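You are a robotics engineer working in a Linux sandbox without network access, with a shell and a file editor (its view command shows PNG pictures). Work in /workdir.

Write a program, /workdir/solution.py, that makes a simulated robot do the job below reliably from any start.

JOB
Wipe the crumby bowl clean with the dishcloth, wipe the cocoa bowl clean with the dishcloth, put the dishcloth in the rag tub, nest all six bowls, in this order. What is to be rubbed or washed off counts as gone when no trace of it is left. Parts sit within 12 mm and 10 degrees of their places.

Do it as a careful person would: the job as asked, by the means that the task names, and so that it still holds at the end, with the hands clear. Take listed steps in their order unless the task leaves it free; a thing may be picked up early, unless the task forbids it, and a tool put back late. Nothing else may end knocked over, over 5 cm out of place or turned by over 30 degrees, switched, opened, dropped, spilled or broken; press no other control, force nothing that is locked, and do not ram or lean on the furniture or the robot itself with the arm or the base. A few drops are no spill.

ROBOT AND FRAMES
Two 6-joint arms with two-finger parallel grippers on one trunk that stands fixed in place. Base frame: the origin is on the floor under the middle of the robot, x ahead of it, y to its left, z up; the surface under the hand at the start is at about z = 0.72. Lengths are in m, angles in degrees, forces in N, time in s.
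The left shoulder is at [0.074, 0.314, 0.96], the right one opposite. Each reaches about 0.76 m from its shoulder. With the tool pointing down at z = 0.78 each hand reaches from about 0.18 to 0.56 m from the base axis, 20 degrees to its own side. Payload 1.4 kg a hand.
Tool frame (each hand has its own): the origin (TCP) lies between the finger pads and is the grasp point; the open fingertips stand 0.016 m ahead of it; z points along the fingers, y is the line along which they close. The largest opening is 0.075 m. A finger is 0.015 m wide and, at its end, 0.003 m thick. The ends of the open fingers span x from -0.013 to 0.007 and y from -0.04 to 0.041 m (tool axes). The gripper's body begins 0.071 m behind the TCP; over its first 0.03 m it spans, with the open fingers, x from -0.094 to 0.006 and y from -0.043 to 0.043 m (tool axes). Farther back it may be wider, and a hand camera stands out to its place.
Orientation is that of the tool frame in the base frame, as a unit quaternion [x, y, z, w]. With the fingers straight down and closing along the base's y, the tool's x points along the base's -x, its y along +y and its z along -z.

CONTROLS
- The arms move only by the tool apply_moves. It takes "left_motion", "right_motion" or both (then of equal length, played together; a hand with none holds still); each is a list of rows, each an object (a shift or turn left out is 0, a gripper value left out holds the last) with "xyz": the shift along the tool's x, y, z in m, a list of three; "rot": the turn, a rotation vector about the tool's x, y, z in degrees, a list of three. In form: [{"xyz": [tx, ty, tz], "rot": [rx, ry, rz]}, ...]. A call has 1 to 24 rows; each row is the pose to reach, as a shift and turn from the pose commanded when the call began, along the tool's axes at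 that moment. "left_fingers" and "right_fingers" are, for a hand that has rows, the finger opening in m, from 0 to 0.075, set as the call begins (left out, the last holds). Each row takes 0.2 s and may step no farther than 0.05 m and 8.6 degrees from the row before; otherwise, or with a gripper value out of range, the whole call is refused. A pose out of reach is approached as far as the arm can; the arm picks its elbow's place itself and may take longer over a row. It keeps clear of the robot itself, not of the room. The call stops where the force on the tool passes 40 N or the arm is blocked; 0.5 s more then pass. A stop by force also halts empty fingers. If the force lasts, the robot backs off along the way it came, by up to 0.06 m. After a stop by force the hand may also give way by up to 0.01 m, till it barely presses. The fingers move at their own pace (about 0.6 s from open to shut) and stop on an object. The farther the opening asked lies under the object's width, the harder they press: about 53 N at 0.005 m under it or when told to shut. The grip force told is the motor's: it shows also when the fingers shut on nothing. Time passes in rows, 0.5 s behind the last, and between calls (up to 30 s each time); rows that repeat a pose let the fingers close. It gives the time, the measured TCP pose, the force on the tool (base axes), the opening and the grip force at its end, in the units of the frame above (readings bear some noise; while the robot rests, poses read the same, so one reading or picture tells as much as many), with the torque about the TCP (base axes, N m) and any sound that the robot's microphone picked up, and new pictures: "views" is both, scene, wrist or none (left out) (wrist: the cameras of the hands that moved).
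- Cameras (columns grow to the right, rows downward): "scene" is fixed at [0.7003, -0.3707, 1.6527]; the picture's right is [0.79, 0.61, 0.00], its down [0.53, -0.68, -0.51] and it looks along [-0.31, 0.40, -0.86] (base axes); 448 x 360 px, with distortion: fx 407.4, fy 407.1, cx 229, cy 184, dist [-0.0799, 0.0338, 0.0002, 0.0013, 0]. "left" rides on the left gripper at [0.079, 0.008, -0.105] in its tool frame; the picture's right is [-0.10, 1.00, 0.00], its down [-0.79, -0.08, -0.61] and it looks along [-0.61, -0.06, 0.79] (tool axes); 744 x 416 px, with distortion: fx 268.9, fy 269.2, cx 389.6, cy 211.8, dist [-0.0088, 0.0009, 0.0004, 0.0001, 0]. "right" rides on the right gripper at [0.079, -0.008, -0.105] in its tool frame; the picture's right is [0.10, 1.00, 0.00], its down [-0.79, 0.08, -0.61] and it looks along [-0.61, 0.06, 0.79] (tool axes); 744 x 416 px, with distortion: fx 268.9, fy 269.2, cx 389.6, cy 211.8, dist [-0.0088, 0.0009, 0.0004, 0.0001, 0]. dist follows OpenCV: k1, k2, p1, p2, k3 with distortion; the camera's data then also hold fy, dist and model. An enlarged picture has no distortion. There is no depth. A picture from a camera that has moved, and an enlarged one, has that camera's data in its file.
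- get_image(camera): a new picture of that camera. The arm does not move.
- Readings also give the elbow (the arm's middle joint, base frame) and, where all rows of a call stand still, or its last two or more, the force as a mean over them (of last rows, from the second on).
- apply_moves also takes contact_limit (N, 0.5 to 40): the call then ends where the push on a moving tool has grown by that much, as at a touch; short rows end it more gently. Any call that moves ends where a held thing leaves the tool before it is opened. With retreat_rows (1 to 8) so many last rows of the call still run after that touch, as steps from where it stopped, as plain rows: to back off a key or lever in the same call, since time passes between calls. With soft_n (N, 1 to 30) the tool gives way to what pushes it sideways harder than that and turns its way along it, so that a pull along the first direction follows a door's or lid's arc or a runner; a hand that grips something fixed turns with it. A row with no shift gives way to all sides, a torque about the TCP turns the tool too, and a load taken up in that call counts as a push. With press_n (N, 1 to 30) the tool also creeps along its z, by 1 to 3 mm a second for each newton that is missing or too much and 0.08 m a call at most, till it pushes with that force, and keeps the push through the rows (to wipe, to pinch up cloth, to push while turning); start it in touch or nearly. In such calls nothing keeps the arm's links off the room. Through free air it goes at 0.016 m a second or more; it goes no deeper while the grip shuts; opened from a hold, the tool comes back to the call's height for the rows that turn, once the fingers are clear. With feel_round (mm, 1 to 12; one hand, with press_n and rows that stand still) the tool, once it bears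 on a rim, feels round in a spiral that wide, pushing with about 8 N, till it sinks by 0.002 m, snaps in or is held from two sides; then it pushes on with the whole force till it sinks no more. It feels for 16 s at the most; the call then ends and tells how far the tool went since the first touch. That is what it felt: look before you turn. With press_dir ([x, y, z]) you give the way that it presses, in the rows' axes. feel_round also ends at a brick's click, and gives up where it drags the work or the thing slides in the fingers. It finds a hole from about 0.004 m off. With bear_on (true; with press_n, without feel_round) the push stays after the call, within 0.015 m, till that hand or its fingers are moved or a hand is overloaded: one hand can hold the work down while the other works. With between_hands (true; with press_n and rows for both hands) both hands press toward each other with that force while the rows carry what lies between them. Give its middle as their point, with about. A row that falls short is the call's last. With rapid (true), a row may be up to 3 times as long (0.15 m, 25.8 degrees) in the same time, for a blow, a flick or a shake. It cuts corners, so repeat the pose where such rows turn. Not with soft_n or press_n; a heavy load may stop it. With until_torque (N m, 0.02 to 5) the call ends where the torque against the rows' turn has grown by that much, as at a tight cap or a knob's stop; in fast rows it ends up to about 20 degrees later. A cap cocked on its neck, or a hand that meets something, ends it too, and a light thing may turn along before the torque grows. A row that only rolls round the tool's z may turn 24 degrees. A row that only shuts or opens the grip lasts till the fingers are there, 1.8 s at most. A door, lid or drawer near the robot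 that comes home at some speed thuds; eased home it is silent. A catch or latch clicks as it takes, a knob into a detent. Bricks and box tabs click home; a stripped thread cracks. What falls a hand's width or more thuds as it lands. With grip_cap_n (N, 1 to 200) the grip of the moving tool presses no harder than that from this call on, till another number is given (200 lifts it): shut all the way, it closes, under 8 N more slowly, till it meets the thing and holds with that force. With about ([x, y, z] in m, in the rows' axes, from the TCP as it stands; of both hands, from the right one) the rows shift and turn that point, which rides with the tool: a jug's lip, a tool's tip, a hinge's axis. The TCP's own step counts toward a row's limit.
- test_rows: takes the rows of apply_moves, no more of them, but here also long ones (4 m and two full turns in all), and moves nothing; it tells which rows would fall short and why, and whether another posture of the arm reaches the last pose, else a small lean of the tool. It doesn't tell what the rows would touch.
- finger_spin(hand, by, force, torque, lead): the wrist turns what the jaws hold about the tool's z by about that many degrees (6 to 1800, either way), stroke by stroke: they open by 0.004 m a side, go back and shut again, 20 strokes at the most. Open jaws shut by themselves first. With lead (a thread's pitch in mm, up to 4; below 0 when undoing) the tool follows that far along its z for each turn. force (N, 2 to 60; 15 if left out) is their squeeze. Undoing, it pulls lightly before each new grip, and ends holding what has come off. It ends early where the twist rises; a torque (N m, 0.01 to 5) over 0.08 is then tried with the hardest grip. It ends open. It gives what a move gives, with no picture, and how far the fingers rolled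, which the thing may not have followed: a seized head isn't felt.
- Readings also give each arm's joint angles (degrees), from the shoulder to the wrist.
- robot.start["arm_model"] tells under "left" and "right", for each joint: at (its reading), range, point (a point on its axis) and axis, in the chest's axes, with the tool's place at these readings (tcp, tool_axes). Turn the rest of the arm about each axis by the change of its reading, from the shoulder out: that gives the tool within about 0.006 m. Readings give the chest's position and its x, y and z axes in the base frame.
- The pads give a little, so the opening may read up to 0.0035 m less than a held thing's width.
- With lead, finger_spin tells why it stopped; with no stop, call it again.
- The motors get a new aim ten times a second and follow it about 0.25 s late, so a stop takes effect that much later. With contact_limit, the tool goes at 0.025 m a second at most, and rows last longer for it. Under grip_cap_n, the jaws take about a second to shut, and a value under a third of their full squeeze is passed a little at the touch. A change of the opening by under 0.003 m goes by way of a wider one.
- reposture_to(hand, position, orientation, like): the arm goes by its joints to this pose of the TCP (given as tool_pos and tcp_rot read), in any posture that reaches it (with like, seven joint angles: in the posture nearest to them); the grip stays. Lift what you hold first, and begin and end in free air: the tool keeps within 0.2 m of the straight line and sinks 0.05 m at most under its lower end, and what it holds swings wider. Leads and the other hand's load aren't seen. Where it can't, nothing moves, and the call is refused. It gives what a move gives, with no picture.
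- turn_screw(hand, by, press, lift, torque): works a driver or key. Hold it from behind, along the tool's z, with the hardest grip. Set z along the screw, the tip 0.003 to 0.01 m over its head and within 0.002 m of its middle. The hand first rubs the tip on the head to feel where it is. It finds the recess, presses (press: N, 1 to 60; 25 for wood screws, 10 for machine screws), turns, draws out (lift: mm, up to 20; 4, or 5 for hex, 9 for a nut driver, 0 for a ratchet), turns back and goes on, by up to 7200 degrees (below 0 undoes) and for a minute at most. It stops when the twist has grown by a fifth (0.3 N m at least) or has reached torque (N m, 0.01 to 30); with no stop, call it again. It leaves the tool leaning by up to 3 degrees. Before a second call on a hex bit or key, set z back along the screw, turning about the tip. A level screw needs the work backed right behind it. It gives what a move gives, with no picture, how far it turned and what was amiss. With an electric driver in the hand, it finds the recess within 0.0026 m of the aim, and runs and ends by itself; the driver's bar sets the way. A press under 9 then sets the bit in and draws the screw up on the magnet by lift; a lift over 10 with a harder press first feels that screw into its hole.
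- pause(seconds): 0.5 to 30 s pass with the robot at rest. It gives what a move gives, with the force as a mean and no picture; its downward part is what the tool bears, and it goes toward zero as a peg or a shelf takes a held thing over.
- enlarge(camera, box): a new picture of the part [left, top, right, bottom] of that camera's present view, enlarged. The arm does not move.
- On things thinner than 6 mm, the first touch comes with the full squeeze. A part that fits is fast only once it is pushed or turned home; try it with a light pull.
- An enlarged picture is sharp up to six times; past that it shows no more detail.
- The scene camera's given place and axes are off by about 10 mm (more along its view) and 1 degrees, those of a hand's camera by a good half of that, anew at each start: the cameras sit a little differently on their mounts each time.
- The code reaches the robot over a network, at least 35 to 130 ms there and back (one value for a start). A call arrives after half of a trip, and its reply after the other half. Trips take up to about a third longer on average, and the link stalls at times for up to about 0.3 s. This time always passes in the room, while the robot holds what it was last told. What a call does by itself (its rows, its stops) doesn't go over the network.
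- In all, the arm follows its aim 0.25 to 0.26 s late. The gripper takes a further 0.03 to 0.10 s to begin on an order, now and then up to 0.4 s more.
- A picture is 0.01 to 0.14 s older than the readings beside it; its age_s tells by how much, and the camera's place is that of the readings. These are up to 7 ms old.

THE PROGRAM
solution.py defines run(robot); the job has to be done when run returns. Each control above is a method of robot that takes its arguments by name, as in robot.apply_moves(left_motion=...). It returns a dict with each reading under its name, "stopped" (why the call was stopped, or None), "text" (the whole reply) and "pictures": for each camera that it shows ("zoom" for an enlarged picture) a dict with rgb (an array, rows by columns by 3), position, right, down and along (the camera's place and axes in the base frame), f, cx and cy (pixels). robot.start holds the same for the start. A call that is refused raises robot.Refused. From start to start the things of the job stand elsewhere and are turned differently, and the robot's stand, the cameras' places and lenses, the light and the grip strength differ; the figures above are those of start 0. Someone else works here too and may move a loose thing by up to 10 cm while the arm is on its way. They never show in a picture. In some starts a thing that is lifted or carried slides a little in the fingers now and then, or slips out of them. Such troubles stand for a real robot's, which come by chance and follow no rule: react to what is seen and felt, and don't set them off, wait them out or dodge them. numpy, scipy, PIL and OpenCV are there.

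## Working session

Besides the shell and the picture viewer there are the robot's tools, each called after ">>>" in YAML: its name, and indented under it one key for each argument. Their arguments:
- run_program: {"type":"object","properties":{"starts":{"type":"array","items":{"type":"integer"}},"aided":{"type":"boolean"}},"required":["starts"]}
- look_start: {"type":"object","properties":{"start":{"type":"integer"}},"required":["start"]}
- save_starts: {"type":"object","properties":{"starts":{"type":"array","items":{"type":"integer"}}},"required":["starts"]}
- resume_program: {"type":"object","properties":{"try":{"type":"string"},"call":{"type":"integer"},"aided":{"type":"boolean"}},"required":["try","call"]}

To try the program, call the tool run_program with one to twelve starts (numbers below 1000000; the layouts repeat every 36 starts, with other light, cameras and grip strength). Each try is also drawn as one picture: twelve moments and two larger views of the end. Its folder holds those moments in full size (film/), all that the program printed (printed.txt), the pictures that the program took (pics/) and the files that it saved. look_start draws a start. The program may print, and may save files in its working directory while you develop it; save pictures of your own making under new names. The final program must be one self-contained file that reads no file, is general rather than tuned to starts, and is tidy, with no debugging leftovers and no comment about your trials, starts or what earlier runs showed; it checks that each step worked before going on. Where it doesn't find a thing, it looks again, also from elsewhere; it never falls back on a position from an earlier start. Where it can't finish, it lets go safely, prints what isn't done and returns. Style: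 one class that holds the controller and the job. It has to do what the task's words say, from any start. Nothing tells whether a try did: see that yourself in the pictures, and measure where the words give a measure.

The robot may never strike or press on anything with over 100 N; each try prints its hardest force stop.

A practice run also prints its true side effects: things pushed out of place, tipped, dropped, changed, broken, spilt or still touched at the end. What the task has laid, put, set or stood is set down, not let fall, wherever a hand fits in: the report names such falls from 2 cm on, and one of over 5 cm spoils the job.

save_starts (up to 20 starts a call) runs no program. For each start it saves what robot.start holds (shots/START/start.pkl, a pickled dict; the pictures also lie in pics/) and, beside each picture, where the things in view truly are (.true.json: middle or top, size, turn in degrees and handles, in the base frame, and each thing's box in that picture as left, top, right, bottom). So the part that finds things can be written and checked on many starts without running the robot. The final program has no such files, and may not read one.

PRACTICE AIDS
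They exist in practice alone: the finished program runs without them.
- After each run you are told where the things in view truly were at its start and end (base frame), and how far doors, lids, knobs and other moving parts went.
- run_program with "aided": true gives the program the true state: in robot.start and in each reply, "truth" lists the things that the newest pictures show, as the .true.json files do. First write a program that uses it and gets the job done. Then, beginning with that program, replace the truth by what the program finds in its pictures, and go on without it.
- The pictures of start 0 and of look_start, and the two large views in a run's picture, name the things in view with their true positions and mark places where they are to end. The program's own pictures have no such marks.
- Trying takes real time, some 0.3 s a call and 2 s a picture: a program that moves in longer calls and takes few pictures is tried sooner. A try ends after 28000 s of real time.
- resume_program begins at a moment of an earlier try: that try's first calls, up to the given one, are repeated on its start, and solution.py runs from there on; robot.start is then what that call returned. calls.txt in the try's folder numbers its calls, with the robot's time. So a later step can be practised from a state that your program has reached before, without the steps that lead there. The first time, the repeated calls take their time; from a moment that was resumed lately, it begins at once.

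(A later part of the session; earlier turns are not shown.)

```bash
cd /workdir && sed -n 880,1203p src/3_job.py
```

```text
    def secure(self, hand):
        """True if the bowl is still firmly held; one that may have swung down is reckoned to hang by its rim."""
        load = self.load
        if self.holding[hand] and self.opening(hand) < load.width - 0.0005:
            self.sight_held(hand, self.look(hand))
        if self.opening(hand) < max(0.0032, load.width - 0.0012):
            load.droop, load.grasp[2] = 1.8 * RADIUS[load.name] - HEIGHT[load.name], 0.008
        return bool(self.holding[hand]) and not load.droop

    def holding_pose(self, rotation, centre):
        """The pose nearest this rotation that holds the bowl level with its rim's centre here."""
        rotation = turn(righting(rotation @ self.in_hand[1])) @ rotation
        return centre - rotation @ self.in_hand[0], rotation

    def carrying_height(self, hand, start, end):
        """The rim's height at which the held bowl safely clears what stands along this way."""
        name, way = self.load.name, [start + (end - start) * t for t in np.linspace(0, 1, 12)]
        beneath = [HEIGHT[other] for other, place in self.place.items() if other != name
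                   and min(apart(point, place) for point in way) < RADIUS[name] + RADIUS[other] + 0.012]
        return rim_height(name) + self.error[hand][0] + max(beneath, default=0.0) + self.load.droop + 0.028

    def carry(self, hand, goal, among):
        """Carries the held bowl, no higher than needed, to above the goal; false if it did not get there."""
        name, here = self.load.name, self.held_centre(hand)
        height = UP * self.carrying_height(hand, here, goal)
        lifted = level(here) + height
        lifted[0] = max(lifted[0], min(PLATFORM_FRONT + RADIUS[name] + 0.02, lifted[0] + 0.025))
        start = shifted(self.pose(hand), lifted - here)
        upright, options = righting(start[1] @ self.in_hand[1]), []
        for yaw in np.radians(np.arange(-195, 196, 15)):
            count = int(max(apart(here, goal) / 0.03, abs(yaw) / 0.11, np.linalg.norm(upright) / 0.06)) + 2
            shares = np.arange(1, count + 1) / count
            rotations = [turn(UP * yaw * t) @ turn(upright * t) @ start[1] for t in shares]
            path = [(lifted + (goal + height - lifted) * t - rotation @ self.in_hand[0], rotation)
                    for t, rotation in zip(shares, rotations)]
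            seat = self.holding_pose(rotations[-1], goal + UP * rim_height(name))
            cost = (1.5 * self.strain(hand, [seat, path[-1], backed(seat, 0.05)], 0.014, ignore=among)
                    + 0.5 * self.strain(hand, path[::2], 0.006, ignore=among) + 0.2 * abs(yaw))
            options.append((cost, yaw, path))
        return self.move(hand, line(self.pose(hand), start, 0.02) + min(options)[2])

    def transfer(self, name, spot=None):
        """Moves a bowl to a spot on the table or, without one, into the nest; true if it was set down there."""
        plan = self.plan_grip(name, self.place[CRUMBY] if spot is None else spot)
        if plan is None:
            self.hand_over(name, spot)
        if plan is None or not self.pick_bowl(name, *plan):
            return False
        hand = plan[0]
        for _ in range(6):
            arrived = self.carry(hand, *((self.place[CRUMBY], self.nest) if spot is None else (spot, ())))
            if arrived and self.secure(hand):
                if spot is not None:
                    self.stand(hand, spot)
                if spot is not None or self.seat(hand):
                    return True
            if not self.secure(hand):
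                break
        self.put_aside(hand)
        return False

    def set_upright(self, name, views):
        """If the views show the bowl on its side, tips it back onto its foot with the shut fingers; true if so."""
        others, options = [other for other in self.place if other not in (name, CLOTH, *self.nest)], []
        for view in views:
            for fit in filter(None, [self.sight_nest(view)] + [self.sight(view, other, (0.03,)) for other in others]):
                cv2.polylines(view.edges, project(view, fit.rims).astype(np.int32), True, (0, 0), 8)
        lying = find_toppled(views, name, self.rim_centre(name))
        for hand, yaw, lean in product(SHOULDER, np.radians(np.arange(0, 360, 15)), np.radians((0, 12, 24, 36, 48))):
            rotation = pointing_down(yaw, lean, unit(level(lying.top - SHOULDER[hand])))
            touch = lying.top + UP * (self.error[hand][0] - 0.02) - FINGERTIP * rotation[:, 2], rotation
            stroke = [shifted(touch, ahead * lying.mouth + lift * UP)
                      for ahead, lift in ((0.03, 0.06), (0.03, 0.0), (-0.03, 0.0), (-0.03, 0.07))]
            cost = self.strain(hand, stroke, 0.0, ignore=(name,)) + 4 * lean + abs(rotation[:, 0] @ lying.mouth)
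            options.append((cost, len(options), hand, stroke))
        cost, _, hand, stroke = min(options)
        if lying.score < 0.22 or cost > 12:
            return False
        self.travel(hand, stroke[0], 0.0)
        for pose in stroke[1:]:
            self.go(hand, pose, 0.008)
        self.note(name, lying.top - 0.7 * RADIUS[name] * lying.mouth)
        return True

    def hand_over(self, name, goal):
        """Moves a bowl that neither hand can take all the way to a spot that both reach."""
        spot = min((spot for spot, _ in self.free_spots(name) if spot[0] > 0.28), default=self.place[name],
                   key=lambda spot: max(0.55, *(apart(spot, shoulder) for shoulder in SHOULDER.values()))
                   - 2 * min(0.04, self.elbow_room(name, spot)))
        if apart(spot, self.place[name]) < 0.03 or (goal is not None and apart(spot, goal) < 0.03):
            raise RuntimeError(f"the {name} is out of reach")
        self.transfer(name, spot)

    def find_nest_beside(self, hand):
        """With a bowl held over the nest, steps aside till it no longer hides the nest; a fit or None."""
        name, start, here = self.load.name, self.pose(hand), self.held_centre(hand)
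        inward, tries = unit(level(here - start[0])), []
        for shift in (0.0, 0.025, 0.05, 0.075, 0.1):
            for rise in (0.0, 0.04, 0.08):
                lift = max(rise, self.carrying_height(hand, here, here + inward * shift) - here[2])
                pose = shifted(start, inward * shift + UP * lift)
                hidden = max(0.0, RADIUS[name] - shift - rise * np.tan(FLARE[name]))
                tries.append((self.strain(hand, [pose], 0.006) + 40 * hidden + 12 * rise + 4 * shift, len(tries), pose))
        poses = [min(tries)[2]] + [shifted(start, 0.05 * UP + 0.1 * turn(UP * angle) @ inward)
                                   for angle in (np.pi / 2, np.pi, -np.pi / 2)]
        for pose in poses:
            if self.strain(hand, [pose], 0.006) < 10:
                high = shifted(self.pose(hand), UP * min(0.02, max(0.0, pose[0][2] - self.pose(hand)[0][2])))
                self.move(hand, line(self.pose(hand), high) + line(high, pose, 0.03))
                if not self.secure(hand):
                    break
                view = self.look(hand)
                self.sight_held(hand, view)
                fit = self.sight_nest(view)
                if fit:
                    return fit
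        return None

    def seat_pose(self, hand, nest):
        """The pose that sets the held bowl in the innermost one, tipped and shifted to leave the finger room."""
        name = self.load.name
        error = turn([*nest.tilt, 0.0])
        _, rotation = self.holding_pose(error @ self.pose(hand)[1], nest.centre)
        inward, tip = unit(level(rotation @ self.in_hand[0])), 0.05
        rotation = turn(np.cross(UP, inward) * tip) @ rotation
        centre = nest.centre + self.nest_seat(name) + INSET[name] * inward + UP * tip * FLOOR_SHARE * RADIUS[name]
        return centre - rotation @ self.in_hand[0], error.T @ rotation

    def nest_seat(self, name):
        """Where a bowl's rim belongs in the nest: halfway between the middles of the outermost and the next."""
        rank = BOWLS.index(name)
        return 0.5 * level(self.nest[BOWLS[rank - 1]]) + UP * (HEIGHT[name] - HEIGHT[CRUMBY] + rank * SHEET)

    def seat(self, hand):
        """Lowers the held bowl into the nest, steering by the rims; false if the nest is not below it."""
        expected = self.place[CRUMBY]
        first = nest = self.find_nest_beside(hand)
        if nest is None or apart(nest.centre, expected) > 0.025:
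            return False
        hover = HEIGHT[self.load.name] + 0.02
        for gap in (hover, 0.028, 0.012):
            seat = self.seat_pose(hand, nest)
            now, above = self.pose(hand), shifted(seat, UP * gap)
            over = shifted(above, UP * max(0.0, now[0][2] - above[0][2]) * (gap == hover))
            arrived = self.move(hand, line(now, over, 0.03 if gap == hover else 0.012) + line(over, above, 0.02))
            if not self.secure(hand):
                return False
            view = self.look(hand)
            self.sight_held(hand, view)
            guess = np.r_[nest.centre, nest.tilt]
            fit = fit_rims(view, rims_of(self.nest), guess, guess, np.array([4, 4, 2, 8, 8]) / 1000, 0.005)
            if not arrived or (fit.seen > 0.15 and fit.score < 0.5 * min(0.5, fit.seen / 0.6)):
                self.go(hand, shifted(seat, UP * hover), 0.02)
                return False
            if fit.seen > 0.2 and apart(fit.centre, first.centre) < 0.009:
                nest = fit
        self.set_down(hand, self.seat_pose(hand, nest))
        return True

    def stand(self, hand, spot):
        """Sets the held bowl on the table; one that hangs by its rim is laid back as it comes down."""
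        seat = self.holding_pose(self.pose(hand)[1], spot + UP * (rim_height(self.load.name) + self.error[hand][0]))
        if self.load.droop:
            self.go(hand, shifted(seat, UP * self.load.droop + 0.4 * level(spot - seat[0])), 0.012)
        self.set_down(hand, seat)

    def set_down(self, hand, seat):
        """Lowers the held bowl till it bears, opens just enough and draws out along its wall."""
        self.go(hand, shifted(seat, 0.005 * UP), 0.012)
        self.settle(hand, shifted(seat, 0.005 * UP), 0.008)
        for _ in range(6):
            before = self.pose(hand)[0][2]
            self.go(hand, (np.r_[seat[0][:2], before - 0.004], seat[1]), 0.003, touching=True)
            if not self.holding[hand] or (before - self.pose(hand)[0][2] < 0.002 and before < seat[0][2] + 0.008):
                break
        rest = self.pose(hand)[0]
        self.let_go(hand, self.opening(hand) + 0.009)
        self.lead[hand] = np.clip(self.lead[hand], -self.lag[hand], self.lag[hand])
        loose = rest + 0.006 * UP, self.pose(hand)[1]
        self.go(hand, backed(loose, 0.003), 0.004)
        begun, clear = backed(loose, 0.011), backed(loose, BITE[self.load.name] + 0.004)
        way_out = line(begun, clear, 0.007) + line(clear, shifted(clear, 0.04 * UP), 0.02)
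        if not self.move(hand, line(self.pose(hand), begun, 0.007) + way_out):
            self.go(hand, way_out[-1], 0.02)

    def put_aside(self, hand):
        """Sets a bowl on the nearest free spot of the table, the cloth out of the way, and lifts the hand clear."""
        name = self.holding[hand]
        if name is None:
            self.go(hand, shifted(self.pose(hand), 0.05 * UP))
            return
        here = self.place[name]
        near = SHOULDER[hand] if name == CLOTH else here
        spots = [spot for spot, _ in self.free_spots(name) or self.free_spots(name, 0.0)
                 if 0.26 < apart(spot, SHOULDER[hand]) < 0.6]
        spot = min(spots, key=lambda spot: apart(spot, near) - 3 * min(0.04, self.elbow_room(name, spot)), default=here)
        if name != CLOTH and self.elbow_room(name, here) > 0 and self.on_table(TINY, here):
            spot = here
        if name == CLOTH:
            rotation = self.pinch_rotation(hand, spot, 0.0, None)[1]
            self.travel(hand, (spot + UP * (TABLE + 0.15), rotation))
            self.go(hand, (spot + UP * (TABLE + 0.028), rotation), 0.03)
            self.let_go(hand, 0.05)
            self.go(hand, (spot + UP * (TABLE + 0.13), rotation))
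            return
        for _ in range(3):
            if not self.holding[hand] or apart(spot, self.place[name]) < 0.005 or self.carry(hand, spot, ()):
                break
        if self.holding[hand]:
            self.stand(hand, spot)
        else:
            self.put_aside(hand)

    def read_nest(self, view, name, least):
        """Measures where each rim lies in the nest; true, and the bowl is counted in, if its own is among them.

        Rims pass for their neighbours, so several first guesses are followed up and the best whole is kept.
        """
        expected, readings = {**self.nest, name: self.nest_seat(name)}, []
        near = self.place[CRUMBY] + UP * rim_height(CRUMBY)
        for span, rims in product((0.04, 0.13), (rims_of(expected), lone_rim(CRUMBY))):
            readings += [find_nested(view, expected, guess) for guess in find_rims(view, rims, near, span)[:2]]
            best = max(readings, key=lambda reading: reading.score)
            if best.score > 0.7:
                break
        if best.score < least:
            return False
        self.nest = best.nest
        self.learn_error(view, CRUMBY, best)
        for other in self.nest:
            self.note(other, best.centre)
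        return True

    def off_centre(self, name):
        """How far a nested bowl is from the middle of the outermost or of the next one."""
        return max(apart(self.nest[name], self.nest[other]) for other in (CRUMBY, BOWLS[BOWLS.index(name) - 1]))

    def nudge(self, name, seat):
        """Lowers the shut fingers into the innermost bowl and opens them till one has pushed it to this seat."""
        expected, flare, options = self.place[name], FLARE[name], []
        way, opening = unit(level(seat - self.nest[name])), min(0.075, 2 * apart(seat, self.nest[name]) + 0.014)
        wall = seat + way * (RADIUS[name] - 3.5 * BEAD) - 0.012 * (UP + np.tan(flare) * way)
        for hand, side, lean in product(SHOULDER, (1, -1), np.radians((0, 8, 16, 24, 32))):
            outward = unit(level(expected - SHOULDER[hand]))
            rotation = pointing_down(np.arctan2(way[1], way[0]) - side * np.pi / 2, lean, outward)
            tip = np.array([-0.003, side * (opening / 2 + 0.003), FINGERTIP])
            pose = expected + UP * rim_height(CRUMBY) + wall - rotation @ tip, rotation
            cost = self.strain(hand, [pose, shifted(pose, 0.075 * UP)], 0.0, inside=self.nest) + 4 * lean
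            options.append((cost + 2 * apart(self.pose(hand)[0], expected), len(options), hand, tip, pose))
        cost, _, hand, tip, pose = min(options)
        if cost > 12:
            return
        self.travel(hand, shifted(pose, 0.075 * UP), 0.0)
        nest = self.sight_nest(self.look(hand), least=0.54)
        if nest is None or apart(nest.centre, expected) > 0.035:
            return
        error, normal = turn([*nest.tilt, 0.0]), np.cos(flare) * way - np.sin(flare) * UP
        pose = nest.centre + wall - pose[1] @ tip, error.T @ pose[1]
        above = shifted(pose, 0.035 * UP)
        if self.move(hand, line(self.pose(hand), above) + line(above, pose, 0.012)):
            self.settle(hand, pose, 0.005)
            position, rotation = self.pose(hand)
            gap = (nest.centre + wall - position - error @ rotation @ tip) @ normal
            opening += 2 * gap / abs(error @ rotation[:, 1] @ normal)
            self.grip(hand, float(np.clip(opening, 0.004, min(0.075, 1.4 * RADIUS[name]))))
            self.grip(hand, 0.0)
        self.go(hand, shifted(self.pose(hand), 0.08 * UP), 0.025)

    def make_room(self):
        """Slides the outermost bowl, while it is empty, away from one that could hardly be gripped beside it."""
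        for name in BOWLS[2:] * 2:
            here, centre = self.place[CRUMBY], self.known(name) + UP * rim_height(name)
            if apart(here, centre) > RADIUS[CRUMBY] + RADIUS[name] + 0.06:
                continue
            plan, others = self.plan_grip(name, here), [other for other in self.place if other != CRUMBY]
            if plan is None or self.clearance(plan[0], rim_grip(name, centre, *plan[1:]), self.grip_opening(name),
                                              ignore=others) < 0.018:
                shift = max((0.03 * turn(UP * angle) @ unit(level(here - centre)) for angle in (0.0, -0.6, 0.6)),
                            key=lambda shift: self.elbow_room(CRUMBY, here + shift))
                if self.elbow_room(CRUMBY, here + shift) > 0.02 and self.on_table(CRUMBY, here + shift):
                    self.nudge(CRUMBY, shift)
                    self.look_round(CRUMBY)

    def sits_in_nest(self, name):
        """Looks into the nest, and nudges the bowl till it sits in the middle; false if it is not in there.

        A doubtful reading is believed only once a look from another side was no better.
        """
        misses, nudges, askew = 0, 0, False
        while misses < 3 and not askew:
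            hand = min(SHOULDER, key=lambda hand: apart(self.pose(hand)[0], self.place[CRUMBY]))
            view = self.look_at(hand, CRUMBY, 0.0, 0.075, distance=0.27 + 0.02 * misses, afresh=misses > 0)
            if not self.read_nest(view, name, 0.67 - 0.08 * misses):
                misses += 1
                lost = misses == 2 and not self.sight_nest(view)
                askew = misses == 2 and self.search_askew(hand, name)
                if lost and not askew:
                    self.search(CRUMBY)
            elif self.off_centre(name) < 0.0065 + 0.0007 * nudges or nudges == 4:
                self.sight_neighbours(view, CRUMBY)
                return True
            else:
                self.nudge(name, self.nest_seat(name))
                nudges += 1
        self.nest.pop(name, None)
        if not askew:
            self.relocate(hand, name)
        return False

    def nest_bowls(self):
        """Puts each bowl into the next larger one; true if all are then seen to sit in the middle."""
        self.make_room()
        for name in BOWLS[1:]:
            for _ in range(10):
                fallen_in = not self.perched(name) and apart(self.place[name], self.place[CRUMBY]) < RADIUS[CRUMBY]
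                if (fallen_in or self.transfer(name)) and self.sits_in_nest(name):
                    break
            else:
                raise RuntimeError(f"the {name} does not sit in the nest")
        return max(self.off_centre(name) for name in BOWLS[1:]) < 0.012


def run(robot):
    BowlJob(robot).run()
```

```bash
cd /workdir && cat dev/x_top.py; echo ------; cat dev/foot.py; echo -----; cat dev/t_line.py; ls runs | tail -30; ls runs/041_*/ | head -20
```

```text
def _top(job):
    """resumes with five bowls nested and the tiny one on its side"""
    first = job.reading['time'] > 330
    job.mount = ({'left': np.array([.0833, .0117, -.109]), 'right': np.array([.0835, -.0066, -.1002])} if first else {'left': np.array([.0729, .0061, -.1008]), 'right': np.array([.0879, -.0122, -.11])})
    c, o, t, tub = (([.495, .099], [(4,3),(6,0),(2,-2),(5,0)], [.383, .263], [.705, -.187]) if first else ([.563, .139], [(2,-3),(1,-2),(0,3),(0,6)], [.536, .146], [.624, -.142]))
    job.nest = {n: np.array([x/1000, y/1000, HEIGHT[n]-HEIGHT[CRUMBY]+k*.002]) for k, (n, (x, y)) in enumerate(zip(BOWLS, [(0,0)]+o))}
    for n in job.nest: job.note(n, c)
    job.note(TINY, t); job.note(TUB, tub); job.handled = name = TINY; job.table = np.array([.37, -.33, 0]), np.array([.8, .5, 0]); job.side_limits = [-.45, .6]
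    try:
        for _ in range(4):
            fallen_in = not job.perched(name) and apart(job.place[name], job.place[CRUMBY]) < RADIUS[CRUMBY]
            if (fallen_in or job.transfer(name)) and job.sits_in_nest(name):
                print('nested'); break
    except (RuntimeError, job.robot.Refused) as trouble:
        print('STOP', trouble)
    job.clear_hands()
_EXPERIMENT = _top
_TRACED += ['search_askew', 'set_upright']
_ft = find_toppled
def find_toppled(*a):
    r = _ft(*a); print('   TOPPLED', np.round(r.top, 3), np.round(r.mouth, 2), round(float(r.score), 3), file=_dbg); return r
------


# ======== dev footer
import pickle as _pk, time as _tm, traceback as _tb
_dbg = open('dbg.txt', 'w', buffering=1)
def _fmt(v):
    if isinstance(v, SimpleNamespace):
        if hasattr(v, 'score') and hasattr(v, 'centre'): return f"fit{np.round(v.centre*1000,1).tolist()} tilt{np.round(np.degrees(v.tilt),1).tolist()} s{v.score:.2f} v{v.seen:.2f}"
        if hasattr(v, 'area'): return f"cloth{np.round(v.centre[:2],3)} a{v.area:.4f} w{v.whole:.2f}"
        return 'view'
    if isinstance(v, np.ndarray): return str(np.round(v, 3).tolist()) if v.size <= 6 else f'arr{len(v)}'
    if isinstance(v, dict): return '{' + '; '.join(f'{k[:6]}:{_fmt(x)}' for k, x in v.items()) + '}'
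    if isinstance(v, (tuple, list)): return '(' + ', '.join(_fmt(x) for x in v[:6]) + ')'
    if isinstance(v, (float, np.floating)): return f'{v:.3f}'
    return str(v)[:40]
class _Rec:
    def __init__(s, robot):
        s._r = robot; s.start = robot.start; s.Refused = robot.Refused; s.n = 0; s.truth = {}; s.t = 0
        s.f = open('log.pkl', 'wb') if getattr(robot, 'replay', False) is not True else None
        s._put('start', {}, robot.start)
    def _put(s, name, k, r):
        for t in r.get('truth') or []:
            if 'centre' in t and (('bowl' in t['name']) or 'tub' in t['name'] or 'cloth' in t['name']):
                key = CLOTH if 'cloth' in t['name'] else min(VESSELS, key=lambda n: abs(2 * RADIUS[n] - t['size'][0]))
                s.truth[key] = t
        s.t = r.get('time', s.t)
        if s.f:
            r = dict(r); r['pictures'] = {c: dict(p, rgb=None) for c, p in (r.get('pictures') or {}).items()}
            _pk.dump((name, k, r), s.f); s.f.flush()
    def __getattr__(s, name):
        def call(**k):
            r = getattr(s._r, name)(**k); s.n += 1; s._put(name, k, r)
            odd = r.get('stopped') or [f'{a}: {b}' for a, b in r.items() if 'out of reach' in a]
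            if odd: print(s.n, '!!', str(odd)[:230], file=_dbg)
            for a, b in r.items():
                if 'sound' in a or 'heard' in a: print(s.n, 'SOUND', a, b, file=_dbg)
            return r
        return call
def _trace(name):
    f = getattr(BowlJob, name)
    def g(self, *a, **k):
        rb = self.robot; n0 = rb.n
        r = f(self, *a, **k); extra = ''
        if _SPY and name in ('let_go', 'set_down'): rb.get_image(camera='scene')
        nm = next((x for x in a if isinstance(x, str) and x in RADIUS), None)
        if name == 'sight' and r is not None and nm in rb.truth:
            extra = f"err{np.round((r.centre - rb.truth[nm]['centre'] - UP * (HEIGHT[nm] / 2 - BEAD)) * 1000, 1).tolist()}"
        if name in ('read_nest', 'nudge', 'sits_in_nest', 'set_down', 'let_go') and CRUMBY in rb.truth:
            c = np.array(rb.truth[CRUMBY]['centre'])
            extra = f'TRUE {c[:2].tolist()} ' + ' '.join(f"{np.round((np.array(rb.truth[b]['centre']) - c) * 1000).astype(int).tolist()}t{rb.truth[b]['tilt']}" for b in BOWLS[1:] if b in rb.truth and apart(rb.truth[b]['centre'], c) < .06)
        shown = _fmt(r)
        if name in ('sits_in_nest', 'read_nest'): shown += ' ' + ' '.join(f"{np.round(x[:2] * 1000).astype(int).tolist()}" for n, x in self.nest.items() if n != CRUMBY)
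        if name in ('sight_nest', 'seat_pose') and (r is not None) and CRUMBY in rb.truth:
            ft = r if name == 'sight_nest' else a[1]; shown = _fmt(ft); extra = f"err{np.round((ft.centre - rb.truth[CRUMBY]['centre'] - UP * (HEIGHT[CRUMBY] / 2 - BEAD)) * 1000, 1).tolist()}"
        if name == 'sight_held': extra = f"p{np.round(self.load.grasp[:3] * 1000, 1).tolist()} a{np.round(np.degrees(self.load.grasp[3:]), 1).tolist()} w{self.opening(a[0])} F{self.reading[a[0] + '_grip_force']}"
        if name == 'move': shown = f"{r} err{np.round((self.pose(a[0])[0] - a[1][-1][0]) * 1000, 1).tolist()} z{self.pose(a[0])[0][2]} w{self.opening(a[0])}"; a = a[:1]
        if name == 'press': shown = f"{r} {self.pose(a[0])[0].tolist()} F{self.reading[a[0] + '_force']} w{self.opening(a[0])}"; a = a[:2]
        if name == 'survey': extra = ' '.join(f"{n[:3]}{np.round((p - rb.truth[n]['centre'])[:2] * 1000).astype(int).tolist() if n in rb.truth else np.round(p[:2], 3).tolist()}" for n, p in self.place.items())
        if name in ('sight', 'sight_nest'): extra += ' E' + ' '.join(f'{e[0] * 1000:.0f},{np.degrees(e[1]):.1f},{np.degrees(e[2]):.1f}' for e in [a[0].error])
        if name in ('search_askew', 'sight_askew', 'relocate') and nm in rb.truth: extra = f"perch{np.round(self.perch[nm] * [1000, 57.3, 57.3], 1).tolist()} at{_fmt(self.place[nm])} TRUE{rb.truth[nm]['centre']} t{rb.truth[nm]['tilt']} "
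        if name == 'secure' and r: return r
        if name == 'calibrate': extra = _fmt(self.mount[a[0]] * 1000)
        print(f"{n0}-{rb.n} t{rb.t:.0f} {name}", *[_fmt(x) for x in a if isinstance(x, (str, float, int))], '->', shown, extra, file=_dbg)
        return r
    setattr(BowlJob, name, g)
for _n in _TRACED: _trace(_n)
def run(robot):
    try: (_EXPERIMENT or BowlJob.run)(BowlJob(_Rec(robot)))
    except Exception: _tb.print_exc(file=_dbg); raise
    print('cpu', round(_tm.process_time()), file=_dbg)
-----
import sys,re; sys.path.insert(0,'dev')
from rl import *
from scipy.spatial.transform import Rotation as Rot
rows=[]
for d in sorted(sum((glob.glob(f'runs/{a}_start*') for a in sys.argv[1:]),[])):
    if not os.path.exists(d+'/dbg.txt'): continue
    T=open(d+'/dbg.txt').read().split('\n'); L=None
    for i,line in enumerate(T):
        m=re.match(r'(\d+)-(\d+) t\d+ pick_bowl (\w+) .*?(left|right) .*-> (\w+)',line)
        if not m: continue
        L=L or load(d[5:]); a,b,h=int(m[1]),int(m[2]),m[4]
        g=[k for k in range(a+1,b+1) if L[k][1].get(h+'_fingers')==0.0]
        if not g: continue
        g=g[0]; look=[k for k in range(a+1,g) if L[k][0]=='get_image'][-1]
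        P=lambda k:(np.array(L[k][2][h+'_tool_pos']),Rot.from_quat(L[k][2][h+'_tcp_rot']).as_matrix())
        p1,R=P(g-1); ks=[look-1]+list(range(look+1,g)); offs=[R.T@(P(k)[0]-p1)*1000 for k in ks]
        o=[x for x in offs if x[2]<-15][-1]
        rows.append((abs(o[1]),d[5:],m[3],np.round(offs[0]).tolist(),np.round(o).tolist(),m[5]))
rows.sort(reverse=True); print(len(rows),np.percentile([r[0] for r in rows],[50,75,90,97,99]).round(1))
print('along',np.percentile([r[4][2] for r in rows],[1,10,50,90,99]))
for r in rows[:14]: print(*r[1:])
print([r[1:] for r in rows if r[5]=='False'])
040_start266
040_start267
040_start333
041_start157
041_start265
041_start276
041_start280
041_start288
041_start290
041_start292
041_start293
041_start294
041_start295
041_start297
041_start303
042_start360
042_start361
042_start362
042_start363
042_start364
042_start365
042_start366
042_start367
042_start368
042_start369
042_start370
042_start371
044_start368
045_start368
046_start240
runs/041_start157/:
calls.txt
dbg.txt
film
film.png
log.pkl
pics
printed.txt
solution.py

runs/041_start265/:
calls.txt
dbg.txt
film
film.png
log.pkl
pics
printed.txt
solution.py
```

```bash
cd /workdir && cat src/2_vis.py
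```

```text
# ---------------------------------------------------------------- pictures

def make_view(picture):
    """A picture with its camera, its edges (double-angle form, length 0 to 1) and its sharp slopes."""
    view = SimpleNamespace(
        rgb=picture["rgb"], eye=np.array(picture["position"], float),
        axes=np.array([picture["right"], picture["down"], picture["along"]], float),
        f=np.array([picture["f"], picture.get("fy", picture["f"])]),
        centre=np.array([picture["cx"], picture["cy"]]),
        dist=np.array(picture.get("dist", np.zeros(5)), float))
    view.clear = np.zeros(view.rgb.shape[:2], np.uint8)
    view.clear[2:-2, 2:-2] = 1
    view.grey = np.log(view.rgb.astype(np.float32).mean(axis=2) + 15)
    fine = cv2.GaussianBlur(view.grey, (0, 0), 0.8) - cv2.GaussianBlur(view.grey, (0, 0), 3.0)
    gx, gy = cv2.Scharr(fine, -1, 1, 0) / 32, cv2.Scharr(fine, -1, 0, 1) / 32
    power = gx * gx + gy * gy
    local = cv2.GaussianBlur(power, (0, 0), 3.0)
    floor = max(0.006, 2.2 * float(np.sqrt(np.percentile(power, 30))))
    view.edges = np.dstack([gx * gx - gy * gy, 2 * gx * gy]) / (power + 0.6 * local + floor ** 2)[..., None]
    colour = np.log(view.rgb.astype(np.float32) + 12)
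    shades = np.dstack([colour.mean(axis=2), 2.5 * (colour[..., 2] - colour[..., 0])])
    sharp = cv2.GaussianBlur(shades, (0, 0), 0.8) - cv2.GaussianBlur(shades, (0, 0), 2.2)
    view.slopes = np.dstack([cv2.Scharr(sharp, -1, 1, 0), cv2.Scharr(sharp, -1, 0, 1)]) / 32
    return view


def project(view, points):
    local = (points - view.eye) @ view.axes.T
    depth = np.maximum(local[..., 2], 1e-3)
    x, y = np.clip(local[..., 0] / depth, -2, 2), np.clip(local[..., 1] / depth, -2, 2)
    k1, k2, p1, p2, _ = view.dist
    r2 = x * x + y * y
    gain = 1 + r2 * (k1 + r2 * k2)
    return view.centre + view.f * np.stack([x * gain + 2 * p1 * x * y + p2 * (r2 + 2 * x * x),
                                            y * gain + 2 * p2 * x * y + p1 * (r2 + 2 * y * y)], -1)


def rays(view, pixels):
    matrix = np.array([[view.f[0], 0, view.centre[0]], [0, view.f[1], view.centre[1]], [0, 0, 1]])
    flat = cv2.undistortPoints(np.asarray(pixels, float).reshape(-1, 1, 2), matrix, view.dist)[:, 0]
    return unit(np.column_stack([flat, np.ones(len(flat))]) @ view.axes)


def sample(image, pixels):
    grid = pixels.reshape(-1, pixels.shape[-2], 2).astype(np.float32)
    parts = [cv2.remap(image, grid[i:i + 30000], None, cv2.INTER_LINEAR) for i in range(0, len(grid), 30000)]
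    return np.concatenate(parts).reshape(pixels.shape[:-1] + image.shape[2:])


def levelled(view):
    """The view with the known rise and tilt of the hand's readings taken out."""
    levelling = turn([*view.error[1:], 0.0])
    eye = view.pivot + levelling @ (view.eye - view.pivot) - UP * view.error[0]
    return SimpleNamespace(**{**vars(view), "eye": eye, "axes": view.axes @ levelling.T})


def on_plane(view, pixels, height):
    view = levelled(view)
    direction = rays(view, pixels)
    return view.eye + direction * ((height - view.eye[2]) / np.minimum(direction[:, 2], -0.05))[:, None]


def hide(view, points, margin=0):
    """Takes the outline of these points out of the part of the picture that is searched."""
    hull = cv2.convexHull(project(view, points).astype(np.int32))
    cv2.fillConvexPoly(view.clear, hull, 0)
    if margin:
        cv2.polylines(view.clear, [hull], True, 0, 2 * margin)


def hide_gripper(view, pose, opening):
    half = opening / 2
    finger = np.array([[0.008, half - 0.002, 0.017], [0.008, half + 0.006, 0.017], [-0.015, half - 0.002, 0.016],
                       [-0.004, half + 0.030, -0.045], [-0.004, half + 0.034, -0.066],
                       [-0.06, half - 0.002, -0.06], [-0.06, half + 0.032, -0.066]])
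    body = np.array([[x, y, -0.06] for x in (-0.006, -0.2) for y in (-0.06, 0.06)])
    for part in (finger, finger * [1, -1, 1], body):
        hide(view, pose[0] + part @ pose[1].T)


def find_tip(grey, near):
    """Pixel of the dark fingertip that points up near the expected pixel."""
    u, v = np.round(near).astype(int)
    patch = cv2.GaussianBlur(grey[v - 35:v + 55, u - 55:u + 55], (0, 0), 0.8)
    dark, light = np.percentile(patch[55:], 12), np.percentile(patch[:45], 60)
    mask = (patch < dark + 0.42 * (light - dark)).astype(np.uint8)
    labels = cv2.connectedComponents(cv2.morphologyEx(mask, cv2.MORPH_OPEN, np.ones((3, 3))))[1]
    bottom = labels[-1][labels[-1] > 0]
    if not len(bottom):
        return None
    rows, columns = np.nonzero(labels == np.bincount(bottom).argmax())
    top = rows <= rows.min() + 2
    if rows.min() == 0 or np.ptp(columns[top]) > 10:
        return None
    return np.array([u - 55 + columns[top].mean(), v - 35 + rows.min()])


def outline(view, points):
    """Pixels of closed curves and their outward normals in the picture."""
    pixels = project(view, points)
    along = unit(np.roll(pixels, -1, -2) - np.roll(pixels, 1, -2))
    return pixels, np.stack([-along[..., 1], along[..., 0]], -1)


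def agreement(edges, pixels, normals):
    field = sample(edges, pixels)
    nx, ny = normals[..., 0], normals[..., 1]
    return field[..., 0] * (nx * nx - ny * ny) + 2 * field[..., 1] * nx * ny


def tilted(points, tilt, pivot):
    """Points of a level world in the frame of the readings, which is tilted about pivot."""
    return (points - pivot) @ turn([tilt[0], tilt[1], 0.0]) + pivot


def rim_points(rims, count):
    """Middle lines of rims, which are rows of offset (x, y, z), radius and their common tilt."""
    return rims[:, None, :3] + (rims[:, None, 3:4] - BEAD) * (ring(count) @ turn([*rims[0, 4:], 0.0]).T)


def rims_of(nest, tilt=(0.0, 0.0)):
    return np.array([[*offset, RADIUS[name], *tilt] for name, offset in nest.items()])


def lone_rim(name, tilt=(0.0, 0.0)):
    return rims_of({name: np.zeros(3)}, tilt)


def rim_frame(view, points):
    """Pixels, normals and pixels to the millimetre along rims, each as one flat list."""
    pixels, normals = outline(view, points)
    across = unit(np.cross(np.roll(points, -1, -2) - np.roll(points, 1, -2), points - view.eye))
    scale = np.abs(((project(view, points + 0.001 * across) - pixels) * normals).sum(-1)).clip(0.5, 10)
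    return pixels.reshape(-1, 1, 2), normals.reshape(-1, 1, 2), scale.reshape(-1, 1)


def band_match(view, pixels, normals, scale):
    """How much each place across a line, in quarter millimetres, looks like the middle of a rim.

    A rim is a light band with a sharp outer edge. Three points along the line give one row.
    """
    places = pixels + (np.arange(-64, 65) / 4 * scale)[..., None] * normals
    seen = (sample(view.clear, places) > 0).reshape(-1, 3, 129).all(axis=1)
    slopes = sample(view.slopes, places)
    slopes = slopes[..., :2] * normals[..., :1] + slopes[..., 2:] * normals[..., 1:]
    slopes = (slopes.reshape(-1, 3, 129, 2).mean(axis=1) * seen[..., None]).astype(np.float32)
    power = (slopes ** 2).sum(axis=-1)
    norm = power + 6 * cv2.blur(power, (49, 3)) + 0.004 ** 2
    light, blue = slopes[..., 0] / np.sqrt(norm), slopes[..., 1] / np.sqrt(norm)
    match = (np.roll(power / norm + 0.35 * blue, -8, 1) - 0.3 * np.roll(cv2.blur(light, (5, 1)), -7, 1)
             + 0.4 * np.roll(cv2.blur(light, (13, 1)), 7, 1))
    usual = (match * seen).sum(axis=1, keepdims=True) / (seen.sum(axis=1, keepdims=True) + 1)
    return np.where(np.roll(seen, -8, 1), match - usual, 0).astype(np.float32), seen[:, 56:73].all(axis=1)


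def refine(view, shape, start, prior, spread, reach):
    """Fits the five values from which shape makes rims, by guesses that narrow down from within reach of start."""
    state, chance = np.array(start, float), np.random.default_rng(0)
    for span in (1000 * reach, 2.0):
        pixels, normals, scale = rim_frame(view, shape(state))
        match, seen = band_match(view, pixels, normals, scale)
        effect = np.hstack([((project(view, shape(state + 1e-4 * axis)).reshape(-1, 1, 2) - pixels) * normals).sum(2)
                            for axis in np.eye(5)]) / (1e-4 * scale)
        effect = effect[1::3]
        firmness = effect[seen].T @ effect[seen] / max(seen.sum(), 1) + np.diag((0.5 * span / spread) ** 2)
        stride = np.linalg.cholesky(np.linalg.inv(firmness)).T
        best, width = np.zeros((1, 5)), span / 4
        for blur, keep in ((0.25 * span, 30), (0.15 * span, 12), (0.1 * span, 6)):
            steps = chance.normal(size=(len(best), 2400 // len(best), 5)) @ stride
            guesses = np.vstack([best, (best[:, None] + width * steps).reshape(-1, 5)])
            columns = np.rint(4 * guesses @ effect.T).clip(-52, 52).astype(np.int32) + 64
            soft = cv2.GaussianBlur(match, (0, 0), 2.8 * blur, sigmaY=0.01)
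            merit = soft.take(columns + 129 * np.arange(len(soft), dtype=np.int32)).mean(axis=1)
            order = np.argsort(0.003 * (((state + guesses - prior) / spread) ** 2).sum(axis=1) - merit)
            best, fitness, width = guesses[order[:keep]], merit[order[0]], 0.35 * blur
        state = state + best[0]
    pixels, normals, scale = (part[1::3] for part in rim_frame(view, shape(state)))
    band = pixels + (np.linspace(-2.6, 2.6, 9) * scale)[..., None] * normals
    strength = np.linalg.norm(sample(view.edges, band), axis=-1)
    aligned = (agreement(view.edges, band, normals) / (strength + 1e-6)).clip(0) ** 8
    support = np.clip((strength * (1.3 * aligned - 0.3)).mean(axis=1) / 0.25, -1, 1) @ seen
    score = (0.5 * support + 0.8 * len(seen) * fitness) / max(seen.sum(), 0.3 * len(seen))
    rims = shape(state)[:, ::3]
    return SimpleNamespace(state=state, rims=rims, rim=rims[0], seen=seen.mean(), score=score)


def fit_rims(view, rims, start, prior, spread, reach):
    """Fits the centre of a set of level rims and the tilt of the hand's readings."""
    circles = rim_points(rims, 300 if len(rims) < 3 else 150)
    fit = refine(view, lambda values: tilted(values[:3] + circles, values[3:], view.pivot), start, prior, spread, reach)
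    fit.centre, fit.tilt = fit.state[:3], fit.state[3:]
    fit.score -= 0.02 * (((fit.state - prior) / spread)[2:] ** 2).sum()
    return fit


def softened(view, pixels):
    return cv2.GaussianBlur(view.edges * view.clear[..., None], (0, 0), max(0.8, pixels))


def rough_match(view, edges, rims):
    """How well each set of rims, given as points, lies on edges."""
    pixels, normals = outline(view, rims)
    seen = sample(view.clear, pixels) > 0
    return ((agreement(edges, pixels, normals) * seen).sum(axis=(-1, -2))
            / np.maximum(seen.sum(axis=(-1, -2)), 0.55 * rims.shape[-2] * rims.shape[-3]))


def peaks(scores, count):
    """Indices of the highest local peaks of a table of scores."""
    places = np.argwhere(scores >= maximum_filter(scores, 3))
    return sorted(map(tuple, places), key=lambda at: -scores[at])[:count]


def find_rims(view, rims, near, span, doubt=(0.007, 0.045), error=None, count=5):
    """Fits, best first, of a set of rims within span of a guessed centre.

    error is the rise and tilt to expect in the hand's readings, doubt that of the two.
    """
    error = view.error if error is None else error
    near, tilt = near + UP * error[0], error[1:]
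    distance, radius = np.linalg.norm(near - view.eye), rims[0, 3]
    step = float(np.clip(distance * 0.016, 0.0025, 0.0055))
    axis = np.arange(-int(span / step), int(span / step) + 1) * step
    flat = near + np.stack(np.meshgrid(axis, axis, [0.0], indexing="ij"), -1)[:, :, 0]
    scale_doubt = (doubt[0] + doubt[1] * apart(near, view.pivot)) / max(view.eye[2] - near[2], 0.05)
    layers = int(np.clip(round(1.5 * scale_doubt * radius / step), 0, 3))
    depths = np.arange(-layers, layers + 1)[:, None] * step / radius
    centres = flat[:, :, None] + depths * (flat - view.eye)[:, :, None]
    edges, circles = softened(view, 0.55 * step * view.f[0] / distance), rim_points(rims, 36 if len(rims) < 3 else 20)
    scores = np.full(centres.shape[:3], -1.0, np.float32)
    framed = (np.abs(project(view, flat) - view.centre) < 1.15 * view.centre).all(axis=-1) | (span < 0.05)
    for index in np.flatnonzero(framed.any(axis=1)):
        row = centres[index, framed[index]][..., None, None, :]
        scores[index, framed[index]] = rough_match(view, edges, tilted(row + circles, tilt, view.pivot))
    spread = np.array([0.2, 0.2, doubt[0], doubt[1], doubt[1]])
    fits = [fit_rims(view, rims, np.r_[centres[at], tilt], np.r_[flat[at[:2]], tilt], spread, 0.009)
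            for at in peaks(scores, count)]
    return sorted(fits, key=lambda fit: -fit.score)


def find_nested(view, expected, whole):
    """From a guess of the whole nest, fits each rim inside the one before, then the whole with these offsets.

    The weakest rim makes half of the score. The innermost may sit askew; unless it is found, the score is nil.
    """
    nest, innermost = dict(expected), list(expected)[-1]
    for _ in range(2):
        fits, error, before = {}, np.r_[0.0, whole.tilt], whole.centre
        for name, offset in nest.items():
            near = np.r_[before[:2], whole.centre[2] + offset[2]]
            fit = find_rims(view, lone_rim(name), near, 0.013, (0.0015, 0.003), error, 2)[0]
            if fit.score < 0.55 and name == innermost:
                askew = find_rims(view, lone_rim(name), near, 0.025, (0.008, 0.1), error)
                fit = next((other for other in askew if abs((other.rim - fit.rim)[:, 2].mean()) < 0.016), fit)
            fits[name] = fit
            if fit.score > 0.5:
                nest[name], before = level((fit.rim - fits[CRUMBY].rim).mean(axis=0)) + UP * offset[2], fit.centre
        guess = np.r_[fits[CRUMBY].centre, whole.tilt]
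        whole = fit_rims(view, rims_of(nest), guess, guess, np.array([10, 10, 6, 40, 40]) / 1000, 0.004)
    whole.nest = nest
    whole.score = (fits[innermost].score >= 0.55) * (whole.score + min(fit.score for fit in fits.values())) / 2
    return whole


def find_askew(views, name, near):
    """Rims, raised and tipped as if they lay on other things, scored by how well two views agree on them.

    A rim of another size fits each view alone, but at places that differ along the step between the two.
    """
    views, across, steps = [levelled(view) for view in views], np.arange(-20, 21) * 0.005, np.arange(-5, 6) * 0.2
    centres = near + np.stack(np.meshgrid(across, across, np.arange(6) * 0.012, indexing="ij"), -1)
    edges = [softened(view, 0.003 * view.f[0] / np.linalg.norm(near - view.eye)) for view in views]
    spread, leeway = np.array([0.02, 0.02, 0.008, 0.1, 0.1]), np.array([0.015, 0.015, 0.008, 0.13, 0.13])
    way, found = unit(views[1].eye - views[0].eye), []

    def shape(values, count=300):
        return values[:3] + rim_points(lone_rim(name, values[3:]), count)

    for least, most in ((0.0, 0.3), (0.3, 0.7), (0.7, 1.05)):
        tilts = [tilt for tilt in product(steps, steps) if least <= np.hypot(*tilt) < most]
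        first, second = (np.float32([rough_match(view, soft, centres[..., None, None, :] + shape((0, 0, 0, *tilt), 24))
                                     for tilt in tilts]) for view, soft in zip(views, edges))
        scores = np.minimum(first, maximum_filter(second, (1, 3, 3, 1)))
        for at in peaks(scores.max(axis=0), 14):
            state, fits = np.r_[centres[at], tilts[scores[(..., *at)].argmax()]], []
            for view in (*views, views[0]):
                fits = fits[-1:] + [refine(view, shape, state, state, spread, 0.009)]
                state = fits[-1].state
            gap = fits[0].state - state
            discord = ((gap / leeway) ** 2).sum() + (gap[:3] @ way / 0.0065) ** 2
            found.append(SimpleNamespace(state=state + gap / 2, score=min(fit.score for fit in fits) - 0.1 * discord))
    return found


def find_toppled(views, name, near):
    """The best match, in all views, of a bowl that lies on its side: its rim's top and the way its mouth faces.

    From above its rim may show edge-on, so the outline of its wall's upper half is matched as well.
    """
    radius, across = RADIUS[name], np.arange(-20, 21) * 0.005
    rim = rim_points(lone_rim(name), 32)[0]
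    lip, foot = 0.95 * rim[8:25:2], (FLOOR_SHARE + 0.12) * rim[24:7:-2] - UP * (HEIGHT[name] - 2 * BEAD)
    wall = np.vstack([lip, np.linspace(lip[-1], foot[0], 9)[1:-1], foot, np.linspace(foot[-1], lip[0], 9)[1:-1]])
    angles = np.radians(np.arange(0, 360, 10))
    shapes = [np.array([rim, wall]) @ (turn(UP * angle) @ turn([0.0, TOPPLED, 0.0])).T for angle in angles]
    heights = TABLE + radius * np.sin(TOPPLED) + np.array([0.0, 0.012])
    centres, scores = level(near) + np.stack(np.meshgrid(across, across, heights, indexing="ij"), -1), []
    for view in map(levelled, views):
        edges = softened(view, 0.002 * view.f[0] / np.linalg.norm(near - view.eye))
        matches = np.float32([rough_match(view, edges, centres[..., None, None, :] + shape) for shape in shapes])
        scores.append(maximum_filter(matches, (1, 3, 3, 1)))
    scores = np.mean(scores, axis=0)
    index, *at = peaks(scores, 1)[0]
    return SimpleNamespace(top=centres[tuple(at)] + shapes[index][0, 16], mouth=heading(angles[index]),
                           score=scores.max())


def find_held(view, pose, name, grasp, looseness):
    """Fits the grasp, as held_bowl takes it, of a rim that runs between the fingers."""
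    circle = rim_points(lone_rim(name), 300)

    def shape(values, stride=1):
        centre, axes = held_bowl(name, values)
        return pose[0] + (centre + circle[:, ::stride] @ axes.T) @ pose[1].T

    spread = np.array([0.002, 0.0007, 0.003, 0.05, 0.05]) * [1, 1, min(looseness, 2), looseness, looseness]
    angles = np.linspace(-2, 2, 1 + 2 * int(4 * looseness)) * spread[3]
    guesses = grasp + np.array([[[[0, 0, slide, flare, pitch] for slide in np.linspace(-2, 2, 7) * spread[2]]
                                 for pitch in angles] for flare in angles])
    rims = np.array([shape(guess, 10) for guess in guesses.reshape(-1, 5)])
    scores = rough_match(view, softened(view, 2.5), rims).reshape(guesses.shape[:3]).astype(np.float32)
    return max((refine(view, shape, guesses[at][scores[at].argmax()], grasp, spread, 0.006)
                for at in peaks(scores.max(axis=2), 3)), key=lambda fit: fit.score)


def gloss(view, fit):
    """How far the glints inside a rim outshine its duller parts: under GLOSSY for the tub, over it for steel."""
    middle = fit.rim.mean(axis=0)
    pixels = np.array([project(view, middle + (fit.rim - middle) * share) for share in np.arange(0.1, 0.85, 0.05)])
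    seen = (sample(view.clear, pixels) > 0) & (sample(cv2.dilate(cloth_mask(view), np.ones((13, 13))), pixels) == 0)
    return np.ptp(np.percentile(sample(view.grey, pixels)[seen], (20, 97))) if seen.mean() > 0.2 else GLOSSY


def mismatch(view, name, fit):
    """Marks down a fit whose surface is wrong for it; only the tub and two bowls are alike in size."""
    sense = {TUB: 1, LARGE: -1, MEDIUM: -1}.get(name, 0)
    return sense and float(np.clip(4 * sense * (gloss(view, fit) - GLOSSY), 0, 0.4))


def find_vessels(view, names):
    """The vessels that a wide view shows, as fits by name; a floor inside a rim is not taken for one."""
    fits = []
    for name in names:
        for fit in find_rims(view, lone_rim(name), level(view.eye + 0.15 * view.axes[2]) + UP * rim_height(name), 0.32):
            if fit.score > 0.45 and fit.seen > 0.45:
                fit.score -= mismatch(view, name, fit)
                fit.name, fit.outline = name, project(view, fit.rim).astype(np.float32)
                if fit.score > 0.45:
                    fits.append(fit)
    kept = []
    for fit in sorted(fits, key=lambda fit: -fit.score):
        if all(np.linalg.norm(fit.outline - other.outline, axis=1).mean() > 0.2 * np.ptp(fit.outline, axis=0).mean()
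               for other in kept):
            kept.append(fit)
    found = {}
    for fit in kept:
        middle = tuple(map(float, fit.outline.mean(0)))
        if not any(cv2.pointPolygonTest(other.outline, middle, False) > 0
                   and cv2.contourArea(other.outline) > cv2.contourArea(fit.outline) for other in kept):
            found.setdefault(fit.name, fit)
    return found


def cloth_mask(view):
    """Patches that are as red as the clean cloth somewhere and no yellower than the soiled one."""
    colour = np.log(cv2.GaussianBlur(view.rgb, (0, 0), 1.0).astype(np.float32) + 6)
    red, yellow = colour[..., 0] - colour[..., 1], colour[..., 1] - colour[..., 2]
    red, yellow = red - np.median(red), np.maximum(yellow - np.median(yellow), 0)
    core, brown = (cv2.morphologyEx(mask.astype(np.uint8), cv2.MORPH_OPEN, np.ones((3, 3))) for mask in (
        (red - 0.7 * yellow > 0.2) & (colour[..., 0] > 3.5), (red - 0.5 * yellow > 0.09) & (red > 0.22)))
    brown = cv2.morphologyEx(brown, cv2.MORPH_CLOSE, cv2.getStructuringElement(cv2.MORPH_ELLIPSE, (13, 13)))
    patches = cv2.connectedComponents(brown)[1]
    return brown * np.isin(patches, patches[core > 0])


def find_cloth(view):
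    """The largest cloth-coloured patch, laid out on the table, or None."""
    patches = []
    for contour in cv2.findContours(cloth_mask(view), cv2.RETR_EXTERNAL, cv2.CHAIN_APPROX_NONE)[0]:
        if cv2.contourArea(contour) < 200:
            continue
        pixels = contour[:, 0].astype(float)
        edge = (on_plane(view, pixels, TABLE + 0.008)[:, :2] * 1000).astype(np.float32)
        moments = cv2.moments(edge)
        centre = np.array([moments["m10"], moments["m01"], 0.0]) / max(moments["m00"], 1.0) / 1000
        if 1500 < moments["m00"] < 55000 and apart(centre, view.eye) < 1.4 * (view.eye[2] - TABLE):
            whole = sample(cv2.erode(view.clear, np.ones((5, 5))), pixels[None]).mean()
            patches.append(SimpleNamespace(centre=centre, edge=edge, area=moments["m00"] * 1e-6, whole=whole,
                                           yaw=np.radians(cv2.minAreaRect(edge)[2])))
    return max(patches, key=lambda patch: patch.area, default=None)


def specks(image):
    """How much each pixel is the middle of a small round hollow; lines and steps count for nothing."""
    depths = []
    for size in (2.0, 3.5):
        soft = cv2.GaussianBlur(image, (0, 0), size)
        xx, yy, xy, x, y = (cv2.Sobel(soft, -1, *order) for order in ((2, 0), (0, 2), (1, 1), (1, 0), (0, 1)))
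        depths.append(size ** 2 * ((xx + yy) / 2 - 1.6 * np.hypot((xx - yy) / 2, xy)) - size * np.hypot(x, y) / 4)
    return np.max(depths, axis=0)


def find_traces(view, name, fit):
    """Specks on a bowl's floor as offsets from its middle, and which of the floor's points are hidden or in glare.

    Crumbs show by their yellow; cocoa is dark, and redder than the flecks of a reflection.
    """
    axis = np.arange(-0.7 * RADIUS[name], 0.7 * RADIUS[name], 0.0004)
    offsets = np.stack(np.meshgrid(axis, axis, [0.0]), -1)[:, :, 0]
    share = np.linalg.norm(offsets, axis=-1) / RADIUS[name]
    pixels = project(view, tilted(fit.centre - UP * (HEIGHT[name] - BEAD - SHEET) + offsets, fit.tilt, view.pivot))
    colour = np.log(sample(view.rgb.astype(np.float32), pixels) + 10)
    warmth = colour[..., 0] - colour[..., 2]
    covered = (cv2.GaussianBlur(warmth, (0, 0), 2) > np.percentile(warmth, 30) + 0.22).astype(np.uint8)
    covered = cv2.morphologyEx(covered, cv2.MORPH_OPEN, np.ones((17, 17))) | (sample(view.clear, pixels) == 0)
    hidden = cv2.dilate(covered, np.ones((15, 15))) > 0
    dark, red = specks(colour.mean(axis=2)), specks(colour[..., 1:].mean(axis=2) - colour[..., 0])
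    marked = specks(-warmth) > 0.03 if name == CRUMBY else dark > np.where(red > 0.009, 0.035, 0.075)
    glare = colour.min(axis=2) > np.log(250 + 10)
    return offsets[marked & ~hidden & (share < FLOOR_SHARE + 0.04)], (hidden | glare)[share < FLOOR_SHARE]
```

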